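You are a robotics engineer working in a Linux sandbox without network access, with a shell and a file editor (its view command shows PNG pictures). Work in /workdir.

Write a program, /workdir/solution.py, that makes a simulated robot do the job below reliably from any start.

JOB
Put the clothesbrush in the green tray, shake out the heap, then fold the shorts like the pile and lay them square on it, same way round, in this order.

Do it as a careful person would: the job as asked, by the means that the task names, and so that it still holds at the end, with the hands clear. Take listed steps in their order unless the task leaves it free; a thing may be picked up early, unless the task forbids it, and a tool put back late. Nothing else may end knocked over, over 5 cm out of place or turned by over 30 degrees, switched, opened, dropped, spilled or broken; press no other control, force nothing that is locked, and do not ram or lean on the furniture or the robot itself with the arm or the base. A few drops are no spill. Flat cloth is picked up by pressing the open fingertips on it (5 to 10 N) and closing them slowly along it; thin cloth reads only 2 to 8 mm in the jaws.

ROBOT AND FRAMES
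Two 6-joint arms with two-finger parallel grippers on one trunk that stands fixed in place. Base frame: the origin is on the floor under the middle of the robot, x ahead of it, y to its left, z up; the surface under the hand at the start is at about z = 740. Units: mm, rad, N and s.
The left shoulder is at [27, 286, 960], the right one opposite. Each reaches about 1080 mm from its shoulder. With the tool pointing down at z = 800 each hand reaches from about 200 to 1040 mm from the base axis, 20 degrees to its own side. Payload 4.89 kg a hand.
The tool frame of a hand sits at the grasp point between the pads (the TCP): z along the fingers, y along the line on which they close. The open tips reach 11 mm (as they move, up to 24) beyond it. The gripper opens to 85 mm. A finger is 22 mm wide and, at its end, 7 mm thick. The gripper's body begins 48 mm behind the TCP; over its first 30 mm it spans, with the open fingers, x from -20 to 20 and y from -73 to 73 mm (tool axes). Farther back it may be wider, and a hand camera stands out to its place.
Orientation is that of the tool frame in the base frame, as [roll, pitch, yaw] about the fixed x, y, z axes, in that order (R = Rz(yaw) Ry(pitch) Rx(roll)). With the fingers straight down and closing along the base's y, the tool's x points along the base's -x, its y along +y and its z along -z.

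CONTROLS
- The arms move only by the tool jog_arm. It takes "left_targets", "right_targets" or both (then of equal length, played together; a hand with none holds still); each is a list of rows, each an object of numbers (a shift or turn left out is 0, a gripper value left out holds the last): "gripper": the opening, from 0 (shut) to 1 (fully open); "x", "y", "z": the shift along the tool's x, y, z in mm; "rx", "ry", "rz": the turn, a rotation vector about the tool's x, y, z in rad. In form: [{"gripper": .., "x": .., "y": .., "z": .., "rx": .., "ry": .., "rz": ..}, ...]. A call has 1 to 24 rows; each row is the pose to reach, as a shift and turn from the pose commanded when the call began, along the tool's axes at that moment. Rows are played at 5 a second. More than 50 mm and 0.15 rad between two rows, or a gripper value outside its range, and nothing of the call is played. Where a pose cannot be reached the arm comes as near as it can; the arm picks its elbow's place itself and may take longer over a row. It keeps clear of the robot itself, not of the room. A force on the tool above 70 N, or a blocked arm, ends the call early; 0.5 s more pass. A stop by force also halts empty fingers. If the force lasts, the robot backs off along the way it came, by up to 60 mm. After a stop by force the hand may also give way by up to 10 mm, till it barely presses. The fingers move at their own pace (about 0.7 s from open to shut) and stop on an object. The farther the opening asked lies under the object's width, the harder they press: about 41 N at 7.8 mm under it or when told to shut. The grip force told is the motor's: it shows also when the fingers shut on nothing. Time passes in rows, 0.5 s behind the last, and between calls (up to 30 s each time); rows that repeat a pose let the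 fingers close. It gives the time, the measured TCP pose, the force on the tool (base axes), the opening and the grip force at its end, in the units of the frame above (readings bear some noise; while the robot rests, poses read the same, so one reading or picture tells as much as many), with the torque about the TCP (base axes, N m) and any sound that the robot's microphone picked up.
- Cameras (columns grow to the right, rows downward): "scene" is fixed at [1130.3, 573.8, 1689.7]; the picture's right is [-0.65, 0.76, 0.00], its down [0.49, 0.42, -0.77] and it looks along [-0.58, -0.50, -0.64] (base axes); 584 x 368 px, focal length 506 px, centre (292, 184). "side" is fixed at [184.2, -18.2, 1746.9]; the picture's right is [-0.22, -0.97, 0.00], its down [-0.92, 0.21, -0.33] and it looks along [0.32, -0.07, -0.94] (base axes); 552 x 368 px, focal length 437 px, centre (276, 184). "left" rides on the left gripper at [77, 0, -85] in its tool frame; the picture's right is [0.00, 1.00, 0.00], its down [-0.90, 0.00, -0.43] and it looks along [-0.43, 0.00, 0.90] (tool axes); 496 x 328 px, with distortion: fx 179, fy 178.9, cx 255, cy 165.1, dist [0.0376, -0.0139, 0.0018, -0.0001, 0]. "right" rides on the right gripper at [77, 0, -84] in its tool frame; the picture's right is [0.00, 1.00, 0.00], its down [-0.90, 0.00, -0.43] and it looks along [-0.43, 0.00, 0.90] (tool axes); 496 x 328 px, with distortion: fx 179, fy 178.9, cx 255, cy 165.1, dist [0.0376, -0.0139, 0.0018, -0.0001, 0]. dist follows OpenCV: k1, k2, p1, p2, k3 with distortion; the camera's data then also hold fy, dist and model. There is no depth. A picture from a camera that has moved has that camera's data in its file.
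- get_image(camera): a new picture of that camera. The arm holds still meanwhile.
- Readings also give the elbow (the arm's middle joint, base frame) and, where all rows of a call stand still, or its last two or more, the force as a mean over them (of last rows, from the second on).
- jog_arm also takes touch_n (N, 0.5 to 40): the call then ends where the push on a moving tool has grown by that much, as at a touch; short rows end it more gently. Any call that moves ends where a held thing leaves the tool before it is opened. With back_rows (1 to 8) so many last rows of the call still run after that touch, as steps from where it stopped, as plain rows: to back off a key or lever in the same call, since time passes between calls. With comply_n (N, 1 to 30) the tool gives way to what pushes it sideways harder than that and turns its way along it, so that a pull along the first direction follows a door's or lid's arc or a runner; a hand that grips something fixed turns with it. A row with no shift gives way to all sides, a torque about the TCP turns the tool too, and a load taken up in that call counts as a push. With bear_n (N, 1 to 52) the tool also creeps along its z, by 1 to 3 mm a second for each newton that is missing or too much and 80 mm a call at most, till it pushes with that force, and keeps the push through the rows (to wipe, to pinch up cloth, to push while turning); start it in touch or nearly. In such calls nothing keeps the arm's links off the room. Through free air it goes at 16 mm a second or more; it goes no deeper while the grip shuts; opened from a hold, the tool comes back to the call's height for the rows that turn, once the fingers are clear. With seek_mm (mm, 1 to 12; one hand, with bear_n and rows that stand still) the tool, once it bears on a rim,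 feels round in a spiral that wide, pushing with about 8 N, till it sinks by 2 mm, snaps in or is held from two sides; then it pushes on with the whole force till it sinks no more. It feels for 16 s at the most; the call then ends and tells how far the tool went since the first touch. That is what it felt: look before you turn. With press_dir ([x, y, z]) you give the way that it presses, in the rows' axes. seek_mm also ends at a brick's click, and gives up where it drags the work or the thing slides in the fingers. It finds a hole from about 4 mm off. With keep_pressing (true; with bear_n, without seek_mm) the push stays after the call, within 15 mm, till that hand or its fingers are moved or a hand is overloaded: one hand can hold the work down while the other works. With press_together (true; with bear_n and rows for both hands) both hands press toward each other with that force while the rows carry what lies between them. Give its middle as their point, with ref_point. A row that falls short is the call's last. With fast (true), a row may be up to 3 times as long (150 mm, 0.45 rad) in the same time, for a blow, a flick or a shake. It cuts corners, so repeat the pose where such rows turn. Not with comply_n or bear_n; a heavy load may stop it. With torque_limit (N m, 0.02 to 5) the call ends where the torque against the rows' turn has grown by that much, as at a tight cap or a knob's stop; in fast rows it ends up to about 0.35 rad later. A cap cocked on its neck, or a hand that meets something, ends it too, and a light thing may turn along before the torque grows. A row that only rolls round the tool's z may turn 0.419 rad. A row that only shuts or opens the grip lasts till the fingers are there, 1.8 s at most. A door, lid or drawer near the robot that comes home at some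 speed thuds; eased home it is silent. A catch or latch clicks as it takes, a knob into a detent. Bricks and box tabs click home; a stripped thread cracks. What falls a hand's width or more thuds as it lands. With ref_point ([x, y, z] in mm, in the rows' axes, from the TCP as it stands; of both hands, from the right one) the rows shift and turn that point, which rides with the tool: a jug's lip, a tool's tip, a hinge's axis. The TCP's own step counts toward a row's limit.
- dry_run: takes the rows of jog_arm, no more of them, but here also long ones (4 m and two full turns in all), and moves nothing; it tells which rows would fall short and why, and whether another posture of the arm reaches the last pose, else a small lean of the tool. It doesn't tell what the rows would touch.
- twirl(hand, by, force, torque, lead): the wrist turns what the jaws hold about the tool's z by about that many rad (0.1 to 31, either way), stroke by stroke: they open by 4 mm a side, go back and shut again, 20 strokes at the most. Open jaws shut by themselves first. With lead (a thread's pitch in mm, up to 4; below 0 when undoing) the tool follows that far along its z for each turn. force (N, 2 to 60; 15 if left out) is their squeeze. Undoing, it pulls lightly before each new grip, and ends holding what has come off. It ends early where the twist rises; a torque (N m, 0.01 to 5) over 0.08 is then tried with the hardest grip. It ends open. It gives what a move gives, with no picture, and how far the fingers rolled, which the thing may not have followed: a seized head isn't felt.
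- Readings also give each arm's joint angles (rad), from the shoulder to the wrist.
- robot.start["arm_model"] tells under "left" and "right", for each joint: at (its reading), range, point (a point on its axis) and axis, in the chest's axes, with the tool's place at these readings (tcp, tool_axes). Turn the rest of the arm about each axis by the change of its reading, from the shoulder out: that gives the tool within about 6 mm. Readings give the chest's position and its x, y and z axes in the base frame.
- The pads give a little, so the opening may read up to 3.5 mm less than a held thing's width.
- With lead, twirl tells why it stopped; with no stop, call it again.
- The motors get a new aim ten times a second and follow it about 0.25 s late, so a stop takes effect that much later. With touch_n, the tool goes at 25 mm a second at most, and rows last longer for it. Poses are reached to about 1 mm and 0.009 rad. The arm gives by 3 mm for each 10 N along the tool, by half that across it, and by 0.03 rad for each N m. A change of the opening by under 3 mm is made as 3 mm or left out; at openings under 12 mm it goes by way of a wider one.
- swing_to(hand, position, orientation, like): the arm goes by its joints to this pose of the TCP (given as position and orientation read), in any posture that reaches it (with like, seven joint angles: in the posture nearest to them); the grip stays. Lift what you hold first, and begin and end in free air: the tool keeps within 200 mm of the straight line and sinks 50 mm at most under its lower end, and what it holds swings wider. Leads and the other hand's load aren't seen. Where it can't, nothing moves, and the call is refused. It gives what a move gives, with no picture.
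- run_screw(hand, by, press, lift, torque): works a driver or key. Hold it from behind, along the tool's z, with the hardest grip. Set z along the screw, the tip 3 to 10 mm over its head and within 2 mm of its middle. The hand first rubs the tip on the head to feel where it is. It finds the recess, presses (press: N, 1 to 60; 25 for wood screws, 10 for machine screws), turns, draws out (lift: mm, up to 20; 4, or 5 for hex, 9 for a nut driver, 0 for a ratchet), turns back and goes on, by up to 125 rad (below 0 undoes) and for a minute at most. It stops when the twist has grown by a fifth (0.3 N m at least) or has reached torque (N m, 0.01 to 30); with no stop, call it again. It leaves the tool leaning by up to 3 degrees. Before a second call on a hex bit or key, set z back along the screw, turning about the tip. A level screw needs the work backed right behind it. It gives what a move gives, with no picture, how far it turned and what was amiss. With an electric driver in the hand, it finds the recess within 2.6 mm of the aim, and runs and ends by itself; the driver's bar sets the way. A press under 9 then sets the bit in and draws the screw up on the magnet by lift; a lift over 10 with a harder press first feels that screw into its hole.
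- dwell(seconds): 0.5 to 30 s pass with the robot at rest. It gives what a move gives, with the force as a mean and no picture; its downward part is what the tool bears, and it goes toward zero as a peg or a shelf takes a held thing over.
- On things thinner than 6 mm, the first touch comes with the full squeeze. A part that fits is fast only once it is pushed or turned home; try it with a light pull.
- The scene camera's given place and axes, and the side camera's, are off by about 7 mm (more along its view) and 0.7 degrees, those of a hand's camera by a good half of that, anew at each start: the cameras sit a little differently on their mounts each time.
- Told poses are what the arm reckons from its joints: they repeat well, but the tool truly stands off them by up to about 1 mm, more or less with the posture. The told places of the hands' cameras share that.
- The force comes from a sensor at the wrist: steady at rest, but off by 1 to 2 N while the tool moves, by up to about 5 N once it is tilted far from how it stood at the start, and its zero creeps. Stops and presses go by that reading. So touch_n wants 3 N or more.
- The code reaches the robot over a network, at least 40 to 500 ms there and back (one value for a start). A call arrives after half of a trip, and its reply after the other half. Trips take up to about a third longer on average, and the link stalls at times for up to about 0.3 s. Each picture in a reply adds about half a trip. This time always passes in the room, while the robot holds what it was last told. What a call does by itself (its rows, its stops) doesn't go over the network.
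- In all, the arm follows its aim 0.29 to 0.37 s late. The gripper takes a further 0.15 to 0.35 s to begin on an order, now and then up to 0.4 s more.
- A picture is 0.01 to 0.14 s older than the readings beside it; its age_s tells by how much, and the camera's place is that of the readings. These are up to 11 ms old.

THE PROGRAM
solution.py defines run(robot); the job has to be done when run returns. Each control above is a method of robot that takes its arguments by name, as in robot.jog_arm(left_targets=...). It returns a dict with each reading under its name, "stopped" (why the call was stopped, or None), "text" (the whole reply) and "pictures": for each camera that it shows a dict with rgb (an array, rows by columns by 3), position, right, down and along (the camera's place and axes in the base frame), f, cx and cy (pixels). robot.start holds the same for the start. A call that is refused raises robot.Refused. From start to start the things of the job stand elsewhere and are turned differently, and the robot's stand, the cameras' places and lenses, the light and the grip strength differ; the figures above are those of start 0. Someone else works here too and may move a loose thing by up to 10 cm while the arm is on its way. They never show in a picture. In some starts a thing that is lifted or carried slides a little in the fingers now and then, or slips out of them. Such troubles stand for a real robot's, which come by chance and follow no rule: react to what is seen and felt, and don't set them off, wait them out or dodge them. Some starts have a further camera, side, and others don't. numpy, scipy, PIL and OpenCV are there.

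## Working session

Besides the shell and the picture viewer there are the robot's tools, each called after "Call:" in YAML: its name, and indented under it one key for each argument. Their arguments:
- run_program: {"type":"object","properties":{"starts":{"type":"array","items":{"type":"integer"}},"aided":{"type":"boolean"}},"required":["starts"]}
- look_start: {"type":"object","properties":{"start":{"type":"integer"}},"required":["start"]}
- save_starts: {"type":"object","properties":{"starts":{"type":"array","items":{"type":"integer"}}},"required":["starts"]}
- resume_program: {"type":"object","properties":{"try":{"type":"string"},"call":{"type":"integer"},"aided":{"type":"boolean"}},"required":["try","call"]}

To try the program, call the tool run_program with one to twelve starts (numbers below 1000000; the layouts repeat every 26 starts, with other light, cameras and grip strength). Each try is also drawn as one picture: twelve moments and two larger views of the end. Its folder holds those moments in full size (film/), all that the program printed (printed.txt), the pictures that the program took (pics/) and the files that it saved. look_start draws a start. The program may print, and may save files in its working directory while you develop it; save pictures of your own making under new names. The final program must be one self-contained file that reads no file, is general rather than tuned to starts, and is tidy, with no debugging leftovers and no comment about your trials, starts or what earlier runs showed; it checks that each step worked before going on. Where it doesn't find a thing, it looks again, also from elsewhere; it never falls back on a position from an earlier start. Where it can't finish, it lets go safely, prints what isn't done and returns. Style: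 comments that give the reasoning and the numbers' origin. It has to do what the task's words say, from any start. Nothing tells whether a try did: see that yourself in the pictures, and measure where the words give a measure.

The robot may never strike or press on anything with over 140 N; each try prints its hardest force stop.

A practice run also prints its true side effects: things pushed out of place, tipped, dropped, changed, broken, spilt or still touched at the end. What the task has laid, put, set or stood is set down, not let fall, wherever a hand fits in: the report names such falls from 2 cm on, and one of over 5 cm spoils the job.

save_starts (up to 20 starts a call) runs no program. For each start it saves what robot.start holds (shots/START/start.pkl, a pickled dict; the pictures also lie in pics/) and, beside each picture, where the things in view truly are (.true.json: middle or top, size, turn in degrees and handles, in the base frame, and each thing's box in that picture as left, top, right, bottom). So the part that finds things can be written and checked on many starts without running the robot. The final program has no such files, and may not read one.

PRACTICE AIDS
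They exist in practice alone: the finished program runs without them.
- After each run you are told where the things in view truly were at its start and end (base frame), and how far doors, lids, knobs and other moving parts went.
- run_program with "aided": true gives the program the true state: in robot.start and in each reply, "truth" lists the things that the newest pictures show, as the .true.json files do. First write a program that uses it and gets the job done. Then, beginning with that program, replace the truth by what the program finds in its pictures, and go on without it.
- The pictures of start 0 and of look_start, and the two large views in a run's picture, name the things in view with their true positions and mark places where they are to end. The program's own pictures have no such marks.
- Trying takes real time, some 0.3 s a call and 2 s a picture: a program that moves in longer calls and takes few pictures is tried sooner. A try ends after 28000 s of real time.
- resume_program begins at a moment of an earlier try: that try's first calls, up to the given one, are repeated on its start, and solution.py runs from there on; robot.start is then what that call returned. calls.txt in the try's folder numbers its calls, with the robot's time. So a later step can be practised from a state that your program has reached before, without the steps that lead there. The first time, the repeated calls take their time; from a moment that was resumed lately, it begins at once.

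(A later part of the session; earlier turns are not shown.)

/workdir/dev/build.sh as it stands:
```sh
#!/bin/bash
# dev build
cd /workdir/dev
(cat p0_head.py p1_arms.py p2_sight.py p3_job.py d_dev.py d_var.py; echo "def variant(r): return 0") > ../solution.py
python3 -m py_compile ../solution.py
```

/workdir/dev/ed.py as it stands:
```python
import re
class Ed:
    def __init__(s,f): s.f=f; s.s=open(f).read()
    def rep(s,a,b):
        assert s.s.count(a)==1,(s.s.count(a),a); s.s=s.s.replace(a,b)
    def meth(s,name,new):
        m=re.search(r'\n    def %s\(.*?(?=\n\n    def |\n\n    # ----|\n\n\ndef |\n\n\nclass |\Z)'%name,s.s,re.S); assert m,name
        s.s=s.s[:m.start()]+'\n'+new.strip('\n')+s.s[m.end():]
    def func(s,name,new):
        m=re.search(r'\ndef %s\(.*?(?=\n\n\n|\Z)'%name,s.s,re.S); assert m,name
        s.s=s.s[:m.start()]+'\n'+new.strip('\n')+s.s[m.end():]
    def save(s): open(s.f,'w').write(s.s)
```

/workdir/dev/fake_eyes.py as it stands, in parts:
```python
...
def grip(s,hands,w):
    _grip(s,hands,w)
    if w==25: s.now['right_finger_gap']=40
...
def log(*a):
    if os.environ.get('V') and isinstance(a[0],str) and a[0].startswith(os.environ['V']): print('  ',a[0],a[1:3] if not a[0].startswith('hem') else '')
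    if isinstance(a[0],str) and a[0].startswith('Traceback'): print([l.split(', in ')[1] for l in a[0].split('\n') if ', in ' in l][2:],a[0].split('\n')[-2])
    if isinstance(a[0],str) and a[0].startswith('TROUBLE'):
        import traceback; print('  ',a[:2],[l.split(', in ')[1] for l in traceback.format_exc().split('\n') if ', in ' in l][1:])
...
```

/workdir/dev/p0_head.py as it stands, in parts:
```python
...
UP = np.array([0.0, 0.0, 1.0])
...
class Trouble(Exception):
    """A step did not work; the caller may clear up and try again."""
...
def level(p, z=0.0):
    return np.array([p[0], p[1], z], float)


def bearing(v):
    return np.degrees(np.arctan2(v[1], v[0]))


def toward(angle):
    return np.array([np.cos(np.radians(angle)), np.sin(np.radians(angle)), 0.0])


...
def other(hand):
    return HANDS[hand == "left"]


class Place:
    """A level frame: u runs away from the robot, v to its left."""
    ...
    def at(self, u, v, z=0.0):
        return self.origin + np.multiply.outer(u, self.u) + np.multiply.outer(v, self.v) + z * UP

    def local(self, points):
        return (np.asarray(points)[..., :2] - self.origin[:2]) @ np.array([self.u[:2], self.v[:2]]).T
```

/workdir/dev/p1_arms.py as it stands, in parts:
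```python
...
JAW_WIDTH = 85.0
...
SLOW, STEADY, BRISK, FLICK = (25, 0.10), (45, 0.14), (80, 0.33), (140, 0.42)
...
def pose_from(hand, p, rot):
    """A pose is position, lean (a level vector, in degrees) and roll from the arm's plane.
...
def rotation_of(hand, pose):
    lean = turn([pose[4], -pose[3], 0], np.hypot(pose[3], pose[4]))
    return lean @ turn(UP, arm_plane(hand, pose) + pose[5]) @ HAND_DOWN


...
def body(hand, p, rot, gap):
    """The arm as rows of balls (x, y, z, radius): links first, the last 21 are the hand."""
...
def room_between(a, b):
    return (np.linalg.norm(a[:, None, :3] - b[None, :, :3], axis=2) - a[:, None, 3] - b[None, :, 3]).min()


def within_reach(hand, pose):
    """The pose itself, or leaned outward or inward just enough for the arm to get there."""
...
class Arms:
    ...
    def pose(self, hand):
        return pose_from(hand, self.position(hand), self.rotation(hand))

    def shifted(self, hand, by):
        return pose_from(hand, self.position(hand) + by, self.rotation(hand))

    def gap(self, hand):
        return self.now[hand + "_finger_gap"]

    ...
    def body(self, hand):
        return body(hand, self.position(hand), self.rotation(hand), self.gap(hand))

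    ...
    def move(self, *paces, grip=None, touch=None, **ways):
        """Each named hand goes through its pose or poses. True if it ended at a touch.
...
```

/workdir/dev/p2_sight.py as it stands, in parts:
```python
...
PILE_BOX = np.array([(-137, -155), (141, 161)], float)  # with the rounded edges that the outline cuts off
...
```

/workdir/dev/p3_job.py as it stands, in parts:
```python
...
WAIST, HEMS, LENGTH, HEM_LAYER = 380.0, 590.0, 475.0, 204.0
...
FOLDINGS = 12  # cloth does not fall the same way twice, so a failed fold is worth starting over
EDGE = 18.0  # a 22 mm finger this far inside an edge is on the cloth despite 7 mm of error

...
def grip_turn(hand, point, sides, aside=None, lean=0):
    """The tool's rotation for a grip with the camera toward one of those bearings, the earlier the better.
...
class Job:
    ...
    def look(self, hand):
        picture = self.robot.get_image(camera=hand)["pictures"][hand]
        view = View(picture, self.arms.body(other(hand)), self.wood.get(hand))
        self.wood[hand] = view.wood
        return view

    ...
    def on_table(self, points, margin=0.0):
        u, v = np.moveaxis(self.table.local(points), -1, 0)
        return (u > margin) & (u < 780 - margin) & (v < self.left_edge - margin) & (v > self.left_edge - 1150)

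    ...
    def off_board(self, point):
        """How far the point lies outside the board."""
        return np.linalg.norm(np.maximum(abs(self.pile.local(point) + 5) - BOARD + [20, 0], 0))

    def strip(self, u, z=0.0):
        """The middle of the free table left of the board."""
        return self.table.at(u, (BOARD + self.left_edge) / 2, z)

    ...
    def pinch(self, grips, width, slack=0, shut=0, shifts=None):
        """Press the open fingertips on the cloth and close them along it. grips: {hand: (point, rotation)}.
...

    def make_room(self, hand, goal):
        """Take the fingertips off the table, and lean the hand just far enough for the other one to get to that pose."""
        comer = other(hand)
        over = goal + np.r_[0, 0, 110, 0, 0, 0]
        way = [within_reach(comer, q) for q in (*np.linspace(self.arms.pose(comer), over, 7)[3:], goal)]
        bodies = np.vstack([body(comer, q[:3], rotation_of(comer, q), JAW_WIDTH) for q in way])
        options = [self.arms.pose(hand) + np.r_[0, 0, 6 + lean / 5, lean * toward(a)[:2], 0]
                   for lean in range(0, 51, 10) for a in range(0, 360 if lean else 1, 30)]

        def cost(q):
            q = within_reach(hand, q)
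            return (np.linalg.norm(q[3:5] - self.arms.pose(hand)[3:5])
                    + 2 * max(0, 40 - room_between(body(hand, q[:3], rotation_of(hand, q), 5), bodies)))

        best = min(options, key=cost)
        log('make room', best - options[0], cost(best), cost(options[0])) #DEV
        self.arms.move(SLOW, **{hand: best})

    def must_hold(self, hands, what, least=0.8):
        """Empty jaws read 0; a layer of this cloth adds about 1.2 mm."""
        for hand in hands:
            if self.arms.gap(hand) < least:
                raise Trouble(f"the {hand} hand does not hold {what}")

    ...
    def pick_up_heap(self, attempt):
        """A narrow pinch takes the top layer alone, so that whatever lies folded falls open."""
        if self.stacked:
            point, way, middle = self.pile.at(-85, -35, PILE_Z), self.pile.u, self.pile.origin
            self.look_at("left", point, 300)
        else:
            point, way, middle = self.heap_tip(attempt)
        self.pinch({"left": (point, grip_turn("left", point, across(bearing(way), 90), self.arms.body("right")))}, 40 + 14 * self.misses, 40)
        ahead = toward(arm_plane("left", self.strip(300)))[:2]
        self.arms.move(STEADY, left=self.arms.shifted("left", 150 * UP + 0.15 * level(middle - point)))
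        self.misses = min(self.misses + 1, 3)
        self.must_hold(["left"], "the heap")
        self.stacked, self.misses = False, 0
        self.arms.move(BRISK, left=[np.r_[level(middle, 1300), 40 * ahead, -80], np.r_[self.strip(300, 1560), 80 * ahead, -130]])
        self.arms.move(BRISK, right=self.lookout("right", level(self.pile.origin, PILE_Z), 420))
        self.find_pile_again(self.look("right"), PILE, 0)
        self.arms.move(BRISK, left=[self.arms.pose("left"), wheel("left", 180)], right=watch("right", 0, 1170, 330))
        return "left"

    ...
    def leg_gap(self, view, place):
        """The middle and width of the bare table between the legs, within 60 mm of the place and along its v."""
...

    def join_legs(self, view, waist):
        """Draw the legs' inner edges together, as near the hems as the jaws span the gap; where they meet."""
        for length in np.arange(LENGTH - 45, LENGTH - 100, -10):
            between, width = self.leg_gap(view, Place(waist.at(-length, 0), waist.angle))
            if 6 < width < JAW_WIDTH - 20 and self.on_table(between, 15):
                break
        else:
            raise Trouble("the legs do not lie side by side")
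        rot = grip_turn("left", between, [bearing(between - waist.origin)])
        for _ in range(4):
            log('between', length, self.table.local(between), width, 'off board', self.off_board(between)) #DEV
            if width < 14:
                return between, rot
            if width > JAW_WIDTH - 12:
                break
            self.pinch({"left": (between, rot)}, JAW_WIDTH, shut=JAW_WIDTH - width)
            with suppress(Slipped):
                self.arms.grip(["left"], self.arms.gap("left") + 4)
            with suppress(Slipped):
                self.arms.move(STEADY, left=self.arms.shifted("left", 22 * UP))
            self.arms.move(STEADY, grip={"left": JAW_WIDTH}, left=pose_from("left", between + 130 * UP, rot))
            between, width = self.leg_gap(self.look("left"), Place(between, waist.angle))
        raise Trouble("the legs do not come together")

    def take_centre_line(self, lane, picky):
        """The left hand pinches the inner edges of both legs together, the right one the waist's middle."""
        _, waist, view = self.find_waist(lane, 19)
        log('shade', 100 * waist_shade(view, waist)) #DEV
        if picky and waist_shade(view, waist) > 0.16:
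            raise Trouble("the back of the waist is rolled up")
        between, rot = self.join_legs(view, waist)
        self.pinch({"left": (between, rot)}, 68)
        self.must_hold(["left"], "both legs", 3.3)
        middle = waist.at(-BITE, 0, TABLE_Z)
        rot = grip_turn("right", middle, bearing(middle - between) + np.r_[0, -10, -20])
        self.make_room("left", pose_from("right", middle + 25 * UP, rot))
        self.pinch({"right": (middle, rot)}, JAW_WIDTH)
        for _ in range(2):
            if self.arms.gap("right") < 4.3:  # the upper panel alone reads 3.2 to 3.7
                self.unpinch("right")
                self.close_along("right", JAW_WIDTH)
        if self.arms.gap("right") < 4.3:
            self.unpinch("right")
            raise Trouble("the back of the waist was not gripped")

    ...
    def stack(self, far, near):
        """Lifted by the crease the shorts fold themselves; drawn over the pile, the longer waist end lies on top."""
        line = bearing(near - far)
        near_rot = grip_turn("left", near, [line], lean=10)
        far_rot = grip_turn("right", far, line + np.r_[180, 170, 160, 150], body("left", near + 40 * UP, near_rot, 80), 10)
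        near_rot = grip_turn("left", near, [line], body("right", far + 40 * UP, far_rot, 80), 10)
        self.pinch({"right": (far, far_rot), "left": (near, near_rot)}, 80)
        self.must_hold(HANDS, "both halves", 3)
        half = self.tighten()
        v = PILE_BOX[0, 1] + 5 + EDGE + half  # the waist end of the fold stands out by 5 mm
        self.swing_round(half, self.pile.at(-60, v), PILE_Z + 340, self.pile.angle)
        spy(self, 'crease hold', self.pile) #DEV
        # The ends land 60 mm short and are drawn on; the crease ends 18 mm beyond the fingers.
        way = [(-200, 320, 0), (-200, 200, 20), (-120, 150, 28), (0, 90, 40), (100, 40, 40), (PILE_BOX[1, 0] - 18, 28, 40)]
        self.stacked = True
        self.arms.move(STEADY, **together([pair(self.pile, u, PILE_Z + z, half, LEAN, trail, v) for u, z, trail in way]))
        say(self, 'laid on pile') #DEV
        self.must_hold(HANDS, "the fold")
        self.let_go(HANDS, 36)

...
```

```bash
cd /workdir/dev; python3 - <<'P'
from ed import *
e=Ed('p3_job.py')
e.rep('''        self.arms.move(STEADY, left=self.arms.shifted("left", 150 * UP + 0.15 * level(middle - point)))
        self.misses = min(self.misses + 1, 3)
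''','''        self.misses = min(self.misses + 1, 3)
        self.arms.move(STEADY, left=self.arms.shifted("left", 150 * UP + 0.15 * level(middle - point)))
''')
e.rep('''        self.must_hold(["left"], "the heap")
        self.stacked, self.misses = False, 0
        self.arms.move(BRISK, left=[np.r_[level(middle, 1300), 40 * ahead, -80], np.r_[self.strip(300, 1560), 80 * ahead, -130]])
''','''        self.must_hold(["left"], "the heap")
        self.stacked = False
        self.arms.move(BRISK, left=[np.r_[level(middle, 1300), 40 * ahead, -80], np.r_[self.strip(300, 1560), 80 * ahead, -130]])
        self.misses = 0
''')
e.meth('join_legs','''
    def join_legs(self, view, waist):
        """Draw the legs' inner edges together, as near the hems as the jaws span the gap; where they meet."""
        for length in np.arange(LENGTH - 45, LENGTH - 100, -10):
            between, width = self.leg_gap(view, Place(waist.at(-length, 0), waist.angle))
            # Where a leg ends short of the fingers, the table beyond its hem widens the gap.
            _, beyond = self.leg_gap(view, Place(waist.at(-length - 22, 0), waist.angle))
            if 6 < width < JAW_WIDTH - 20 and beyond < width + 20 and self.on_table(between, 15):
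                break
        else:
            raise Trouble("the legs do not lie side by side")
        rot = grip_turn("left", between, [bearing(between - waist.origin)])
        for _ in range(3):
            log('between', length, self.table.local(between), width, 'off board', self.off_board(between)) #DEV
            if not CLOSED <= width <= JAW_WIDTH - 12:
                break
            self.pinch({"left": (between, rot)}, JAW_WIDTH, shut=JAW_WIDTH - width)
            with suppress(Slipped):
                self.arms.grip(["left"], self.arms.gap("left") + 4)
            with suppress(Slipped):
                self.arms.move(STEADY, left=self.arms.shifted("left", 22 * UP))
            self.arms.move(STEADY, grip={"left": JAW_WIDTH}, left=pose_from("left", between + 130 * UP, rot))
            between, width = self.leg_gap(self.look("left"), Place(between, waist.angle))
        if width >= CLOSED:
            raise Trouble("the legs do not come together")
        return between, rot
''')
e.rep('''EDGE = 18.0''','''CLOSED = 18.0  # across a narrower gap between the legs, one pinch takes 25 mm of each
EDGE = 18.0''')
e.rep('''        near_rot = grip_turn("left", near, [line], lean=10)
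        far_rot = grip_turn("right", far, line + np.r_[180, 170, 160, 150], body("left", near + 40 * UP, near_rot, 80), 10)
        near_rot = grip_turn("left", near, [line], body("right", far + 40 * UP, far_rot, 80), 10)
        self.pinch({"right": (far, far_rot), "left": (near, near_rot)}, 80)
''','''        self.pinch({"right": (far, grip_turn("right", far, [line + 180], lean=10))}, 80)
        self.pinch_beside("left", near, grip_turn("left", near, [line], self.arms.body("right"), 10), 80)
''')
e.rep('''        v = PILE_BOX[0, 1] + 5 + EDGE + half  # the waist end of the fold stands out by 5 mm
''','''        v = PILE_BOX[:, 1].mean() - 18  # the hems flare 36 mm farther beyond the left hand than the fold beyond the right
''')
e.rep('''        self.make_room("left", pose_from("right", middle + 25 * UP, rot))
        self.pinch({"right": (middle, rot)}, JAW_WIDTH)
''','''        self.pinch_beside("right", middle, rot, JAW_WIDTH)
''')
e.meth('make_room','''
    def pinch_beside(self, hand, point, rot, width):
        """A pinch near the other hand, which first takes its tips off the table and leans just far enough aside."""
        holder = other(hand)
        here = self.arms.pose(holder)
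        over, goal = (pose_from(hand, point + z * UP, rot) for z in (135, 25))
        way = [within_reach(hand, q) for q in (*np.linspace(self.arms.pose(hand), over, 7)[3:], goal)]
        bodies = np.vstack([body(hand, q[:3], rotation_of(hand, q), JAW_WIDTH) for q in way])
        options = [here + np.r_[0, 0, 6 + lean / 5, lean * toward(a)[:2], 0]
                   for lean in range(0, 51, 10) for a in range(0, 360 if lean else 1, 30)]

        def cost(q):
            q = within_reach(holder, q)
            room = room_between(body(holder, q[:3], rotation_of(holder, q), 5), bodies)
            return np.linalg.norm(q[3:5] - here[3:5]) + 2 * max(0, 40 - room)

        best = min(options, key=cost) #DEV
        log('make room', best - options[0], cost(best), cost(options[0])) #DEV
        self.arms.move(SLOW, **{holder: min(options, key=cost)})
        self.pinch({hand: (point, rot)}, width)
''')
e.save()
P
bash build.sh; (V="make room" G=stack timeout 560 python3 fake.py 18 7 17 2>&1 | head -40 | cut -c1-200) & (sleep 2; V="make room" timeout 560 python3 fake.py 0 2 15 9 2>&1 | head -40 | cut -c1-200); wait
```

```text
   make room (array([0., 0., 0., 0., 0., 0.]), np.float64(0.0))
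   make room (array([0., 0., 0., 0., 0., 0.]), np.float64(0.0))
Done.
0 t=196 room=76 [array([ 725.,   -8., 1664.]), array([ 528.,   63., 1355.])] [] 
   make room (array([0., 0., 0., 0., 0., 0.]), np.float64(0.0))
   make room (array([0., 0., 0., 0., 0., 0.]), np.float64(0.0))
Done.
2 t=199 room=97 [array([539., 123., 845.]), array([759.,  72., 766.])] [] 
   make room (array([0., 0., 0., 0., 0., 0.]), np.float64(0.0))
   make room (array([ 0.  ,  0.  ,  2.  , -8.66, -5.  ,  0.  ]), np.float64(3.2287792375754747))
Done.
15 t=198 room=49 [array([490., 304., 845.]), array([712., 254., 768.])] [] 
   make room (array([0., 0., 0., 0., 0., 0.]), np.float64(0.0))
   make room (array([ 0.  ,  0.  ,  2.  , -8.66, -5.  ,  0.  ]), np.float64(2.7318062705326045))
Done.
9 t=198 room=51 [array([540., 253., 845.]), array([761., 203., 768.])] [] 
   make room (array([ 0.  ,  0.  ,  2.  ,  5.  , -8.66,  0.  ]), np.float64(19.95774520382048))
   stack right [617. 202. 743.] side 0 tilt 10
   stack left [452.  53. 743.] side 0 tilt 25
   make room (array([ 0.,  0.,  4.,  0., 20.,  0.]), np.float64(43.52235085958782))
Done.
18 t=207 room=22 [array([434.,  14., 764.]), array([666., 102., 893.])] [('IK', 'right', array([617., 202., 853.]), array([ 39.,  63.,  34.,  87.,  91., 175.]), np.float64(0.036), ['pinch', 'travel', 
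   make room (array([0., 0., 0., 0., 0., 0.]), np.float64(0.0))
   stack right [760. 238. 743.] side 0 tilt -20
   stack left [538. 238. 743.] side 0 tilt 25
   ('TROUBLE the right hand cannot reach [760. 238. 784.]', 't=167 wall=9') ['fold_shorts', 'stack', 'pinch_beside', 'cost', 'within_reach']
   make room (array([0., 0., 0., 0., 0., 0.]), np.float64(0.0))
   stack right [760. 238. 743.] side 0 tilt -20
   stack left [538. 238. 743.] side 0 tilt 25
   ('TROUBLE the right hand cannot reach [760. 238. 784.]', 't=302 wall=12') ['fold_shorts', 'stack', 'pinch_beside', 'cost', 'within_reach']
   make room (array([0., 0., 0., 0., 0., 0.]), np.float64(0.0))
   stack right [760. 238. 743.] side 0 tilt -20
   stack left [538. 238. 743.] side 0 tilt 25
   ('TROUBLE the right hand cannot reach [760. 238. 784.]', 't=437 wall=15') ['fold_shorts', 'stack', 'pinch_beside', 'cost', 'within_reach']
   make room (array([0., 0., 0., 0., 0., 0.]), np.float64(0.0))
   stack right [760. 238. 743.] side 0 tilt -20
   stack left [538. 238. 743.] side 0 tilt 25
   ('TROUBLE the right hand cannot reach [760. 238. 784.]', 't=571 wall=19') ['fold_shorts', 'stack', 'pinch_beside', 'cost', 'within_reach']
Not done: the shorts do not lie neatly folded on the pile (the right hand cannot reach [760. 238. 784.]).
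7 t=587 room=77 [array([ 725.,   -8., 1664.]), array([ 528.,   63., 1251.])] [] 
   make room (array([0., 0., 0., 0., 0., 0.]), np.float64(0.0))
   stack right [760. 200. 743.] side 0 tilt -10
   stack left [538. 200. 743.] side 0 tilt 10
   make room (array([  0.  ,   0.  ,   4.  , -17.32, -10.  ,   0.  ]), np.float64(4.01855659153018))
Done.
17 t=198 room=48 [array([539., 244., 845.]), array([761., 194., 770.])] [] 
```

```bash
cd /workdir; ls dev; wc -l dev/p*.py
```

```text
base.py
build.sh
d_brush.py
d_dev.py
d_dry.py
d_res.py
d_var.py
e1.py
e2.py
e3.py
e4.py
e5.py
e6.py
e7.py
ed.py
ev.sh
fake.py
fake_eyes.py
fin.py
final.sh
hv.py
key.py
kin.py
lg.sh
lr.sh
lv.py
mv.py
old_p3_026.py
old_p3_029.py
old_p3_G.py
old_p3_W2.py
old_p3_trail.py
ov.py
p0_head.py
p1_arms.py
p2_sight.py
p3_job.py
pick.py
pm.py
pv.py
raw.py
reg.py
res.sh
seq.py
sheet.py
sheet2.py
show.py
stats.py
t_caught.py
t_held.py
t_room.py
t_survey.py
t_tip.py
t_waist.py
tools.py
vis.py
wv.py
   73 dev/p0_head.py
  208 dev/p1_arms.py
  255 dev/p2_sight.py
  750 dev/p3_job.py
   22 dev/pick.py
   13 dev/pm.py
   22 dev/pv.py
 1343 total
```

```bash
cd /workdir/dev; cat p0_head.py p1_arms.py
```

```text
"""Brush into the tray; shake out the shorts, fold them and lay them on the pile.

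Lengths are in mm, angles in degrees unless a name says rad, forces in N.
"""
from contextlib import suppress

import cv2
import numpy as np
from scipy import ndimage
from scipy.optimize import minimize
from scipy.spatial.transform import Rotation

HANDS = ("left", "right")
SIDE = {"left": 1, "right": -1}
UP = np.array([0.0, 0.0, 1.0])
TABLE_Z = 740.0  # from the task


class Trouble(Exception):
    """A step did not work; the caller may clear up and try again."""


class Slipped(Trouble):
    """What a hand carried has left its fingers."""


class Crowded(Trouble):
    """The arms would meet on a move; it was not begun."""


# ---------------------------------------------------------------- geometry

def unit(v):
    return np.asarray(v, float) / max(np.linalg.norm(v), 1e-9)


def level(p, z=0.0):
    return np.array([p[0], p[1], z], float)


def bearing(v):
    return np.degrees(np.arctan2(v[1], v[0]))


def toward(angle):
    return np.array([np.cos(np.radians(angle)), np.sin(np.radians(angle)), 0.0])


def turn(axis, angle):
    return Rotation.from_rotvec(unit(axis) * np.radians(angle)).as_matrix()


def wrap(angle, period=360.0):
    return (angle + period / 2) % period - period / 2


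def other(hand):
    return HANDS[hand == "left"]


class Place:
    """A level frame: u runs away from the robot, v to its left."""

    def __init__(self, origin, angle):
        self.origin, self.angle = level(origin), float(angle)
        self.u, self.v = toward(angle), toward(angle + 90)

    def at(self, u, v, z=0.0):
        return self.origin + np.multiply.outer(u, self.u) + np.multiply.outer(v, self.v) + z * UP

    def local(self, points):
        return (np.asarray(points)[..., :2] - self.origin[:2]) @ np.array([self.u[:2], self.v[:2]]).T


# -------------------------------------------------------------------- arms

# Link sizes as robot.start["arm_model"] gives them.
BASE = {h: np.array([60.0, 420.0 * SIDE[h], 960.0]) for h in HANDS}
UPPER_ARM, FOREARM, WRIST_ASIDE, WRIST_AHEAD, HAND_LENGTH = 425.0, 392.0, 127.0, 100.0, 242.0
STRETCH = 803.0  # shoulder to wrist with the elbow still 20 degrees from straight
TUCK = 170.0  # with the wrist any nearer to the base's axis, the elbow folds onto its stop
CAMERA = np.array([77.0, 0.0, -85.0])  # in the tool frame, from the task
JAW_WIDTH = 85.0
HAND_DOWN = np.diag([-1.0, 1.0, -1.0])

# Longest shift (mm) and turn (rad) of a row; rows play five a second.
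SLOW, STEADY, BRISK, FLICK = (25, 0.10), (45, 0.14), (80, 0.33), (140, 0.42)


def radial(hand, p):
    return np.linalg.norm(level(p) - level(BASE[hand]))


def arm_plane(hand, p):
    """Bearing of the arm's plane when its wrist stands over p."""
    d = level(p) - level(BASE[hand])
    return bearing(d) + SIDE[hand] * np.degrees(np.arcsin(WRIST_ASIDE / max(np.linalg.norm(d), 150)))


def pose_from(hand, p, rot):
    """A pose is position, lean (a level vector, in degrees) and roll from the arm's plane.

    Roll is nearly the last joint's angle, so straight lines between such poses never wind
    the wrist through its stop.
    """
    z = rot[:, 2]
    lean = unit(level(z))[:2] * np.degrees(np.arccos(np.clip(-z[2], -1, 1)))
    rest = rotation_of(hand, np.r_[p, lean, 0.0]).T @ rot
    return np.r_[p, lean, -bearing(rest[:, 0])]


def rotation_of(hand, pose):
    lean = turn([pose[4], -pose[3], 0], np.hypot(pose[3], pose[4]))
    return lean @ turn(UP, arm_plane(hand, pose) + pose[5]) @ HAND_DOWN


def tool_down(camera_side, tilt=0.0):
    """Fingers down, the camera toward that bearing; tilt leans the hand over to that side."""
    return turn(toward(camera_side + 90), tilt) @ turn(UP, camera_side - 180) @ HAND_DOWN


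def posture(hand, p, rot):
    """The arm's joints (elbow up) for a tool pose, its stretch and its last joint's angle."""
    wrist = p - HAND_LENGTH * rot[:, 2]
    ahead = toward(arm_plane(hand, wrist))
    inward = SIDE[hand] * np.cross(ahead, UP)
    link = unit(SIDE[hand] * np.cross(inward, rot[:, 2]))
    knuckle = wrist - WRIST_AHEAD * link
    end = knuckle - WRIST_ASIDE * inward
    out, up = (end - BASE[hand]) @ ahead, end[2] - BASE[hand][2]
    stretch = np.hypot(out, up)
    cosine = (UPPER_ARM**2 + stretch**2 - FOREARM**2) / (2 * UPPER_ARM * stretch)
    rise = np.arctan2(up, out) + np.arccos(np.clip(cosine, -1, 1))
    elbow = BASE[hand] + UPPER_ARM * (np.cos(rise) * ahead + np.sin(rise) * UP)
    return dict(elbow=elbow, end=end, knuckle=knuckle, wrist=wrist, inward=inward, link=link,
                stretch=stretch, out=out, twist=np.degrees(np.arccos(np.clip(-link @ rot[:, 0], -1, 1))))


def body(hand, p, rot, gap):
    """The arm as rows of balls (x, y, z, radius): links first, the last 21 are the hand."""
    j = posture(hand, p, rot)
    x, y, z = rot.T
    aside = 138 * j["inward"]
    parts = [(BASE[hand] + aside, j["elbow"] + aside, 62, 9), (j["elbow"] + aside, j["elbow"], 60, 3),
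             (j["elbow"], j["end"], 48, 10), (j["end"] - 30 * j["inward"], j["knuckle"], 46, 5),
             (j["knuckle"] - 30 * j["link"], j["wrist"], 46, 5),
             (j["wrist"] - 30 * z, p - 100 * z, 44, 6), (p - 95 * z + 40 * x, p + rot @ CAMERA, 28, 3)]
    parts += [(p - 70 * z + s * (30 + gap / 3) * y, p + 8 * z + s * (4 + gap / 2) * y, 13, 6) for s in (-1, 1)]
    return np.vstack([np.c_[np.linspace(a, b, n), np.full(n, r)] for a, b, r, n in parts])


def room_between(a, b):
    return (np.linalg.norm(a[:, None, :3] - b[None, :, :3], axis=2) - a[:, None, 3] - b[None, :, 3]).min()


def within_reach(hand, pose):
    """The pose itself, or leaned outward or inward just enough for the arm to get there."""
    ahead = unit(level(pose) - level(BASE[hand]))[:2] * (1 if radial(hand, pose) > 550 else -1)
    for more in range(0, 100, 2):
        leaned = pose + np.r_[0, 0, 0, more * ahead, 0]
        j = posture(hand, pose[:3], rotation_of(hand, leaned))
        if j["stretch"] <= STRETCH and j["out"] >= TUCK:
            return leaned
    raise Trouble(f"the {hand} hand cannot reach {pose[:3].round()}")


def reachable(poses):
    try:
        for hand, pose in poses.items():
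            within_reach(hand, pose)
    except Trouble:
        return False
    return True


def parked(hand):
    """High over the table's near edge, out of the other hand's way and of its view."""
    return np.r_[380, 470 * SIDE[hand], 1180, 0, 0, 0]


class Arms:
    def __init__(self, robot):
        self.robot, self.now = robot, robot.start

    def position(self, hand):
        return np.array(self.now[hand + "_position"], float)

    def rotation(self, hand):
        return Rotation.from_euler("xyz", self.now[hand + "_orientation"]).as_matrix()

    def pose(self, hand):
        return pose_from(hand, self.position(hand), self.rotation(hand))

    def shifted(self, hand, by):
        return pose_from(hand, self.position(hand) + by, self.rotation(hand))

    def gap(self, hand):
        return self.now[hand + "_finger_gap"]

    def span(self):
        return np.linalg.norm(self.position("left") - self.position("right"))

    def body(self, hand):
        return body(hand, self.position(hand), self.rotation(hand), self.gap(hand))

    def call(self, **arguments):
        """One jog_arm call. True if it ended at the touch that was asked for."""
        try:
            self.now = self.robot.jog_arm(**arguments)
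        except self.robot.Refused as refusal:
            raise Trouble(f"a move was refused: {refusal}")
        stopped = self.now["stopped"]
        if stopped and "left the tool" in stopped:
            raise Slipped(stopped)
        if stopped and not ("touch_n" in arguments and "as much as was asked" in stopped):
            raise Trouble(stopped)
        return bool(stopped)

    def path(self, ways, paces):
        """Rows for both hands through their waypoints, checked for reach and for room."""
        ways = {h: [self.pose(h)] + [within_reach(h, q) for q in np.atleast_2d(w)] for h, w in ways.items()}
        rows = {h: [] for h in ways}
        for k in range(1, max(map(len, ways.values()))):
            pace = paces[min(k, len(paces)) - 1]
            legs = {h: (w[min(k, len(w)) - 1], w[min(k, len(w) - 1)]) for h, w in ways.items()}
            count = 1
            for h, (a, b) in legs.items():
                turns = Rotation.from_matrix([rotation_of(h, within_reach(h, q)) for q in np.linspace(a, b, 7)])
                count = max(count, np.linalg.norm(b[:3] - a[:3]) / pace[0],
                            6 * (turns[:-1].inv() * turns[1:]).magnitude().max() / pace[1])
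            for h, (a, b) in legs.items():
                poses = [within_reach(h, q) for q in np.linspace(a, b, int(np.ceil(count)) + 1)[1:]]
                rows[h] += [(q[:3], rotation_of(h, q)) for q in poses]
        least = min(15, room_between(*map(self.body, HANDS)) - 2)
        for k in range(len(next(iter(rows.values())))):
            bodies = [body(h, *rows[h][k], self.gap(h)) if h in rows else self.body(h) for h in HANDS]
            if room_between(*bodies) < least:
                raise Crowded(f"the arms would meet near {bodies[0][-1, :3].round()} {bodies[1][-1, :3].round()}")
        return rows

    def move(self, *paces, grip=None, touch=None, **ways):
        """Each named hand goes through its pose or poses. True if it ended at a touch.

        There is a pace for each leg; the last one holds for the rest.
        """
        rows = self.path(ways, paces)
        options = {"touch_n": touch} if touch else {"fast": True} if max(paces)[0] > 50 else {}
        if paces[-1][0] > 50:  # the arm trails its rows: let it arrive before anything is read
            rows = {h: r + r[-1:] for h, r in rows.items()}
        total = len(next(iter(rows.values())))
        for part in np.array_split(np.arange(total), -(-total // 24)):
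            targets = {h + "_targets": [self.row(h, *rows[h][k]) for k in part] for h in rows}
            for h, width in (grip or {}).items():
                targets[h + "_targets"][0]["gripper"] = width / JAW_WIDTH
            grip = None
            if self.call(**targets, **options):
                return True
            for h in rows:
                if np.linalg.norm(self.position(h) - rows[h][part[-1]][0]) > 25:
                    raise Trouble(f"the {h} hand fell short of {rows[h][part[-1]][0].round()}")
        return False

    def travel(self, *paces, width=JAW_WIDTH, **ways):
        """A move of empty hands. If they are in each other's way, they park and then go one by one."""
        try:
            self.move(*paces, grip={h: width for h in ways}, **ways)
        except Crowded:
            for hand in (*ways, *ways)[:2 * len(ways) - 1]:
                with suppress(Crowded):
                    self.move(BRISK, **{hand: parked(hand)})
            for hand in ways:
                self.move(*paces, grip={hand: width}, **{hand: ways[hand]})

    def row(self, hand, p, rot):
        axes = self.rotation(hand).T
        values = np.r_[axes @ (p - self.position(hand)), Rotation.from_matrix(axes @ rot).as_rotvec()]
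        return dict(zip(("x", "y", "z", "rx", "ry", "rz"), map(float, values)))

    def grip(self, hands, width):
        self.call(**{h + "_targets": [{"gripper": width / JAW_WIDTH}] for h in hands})
```

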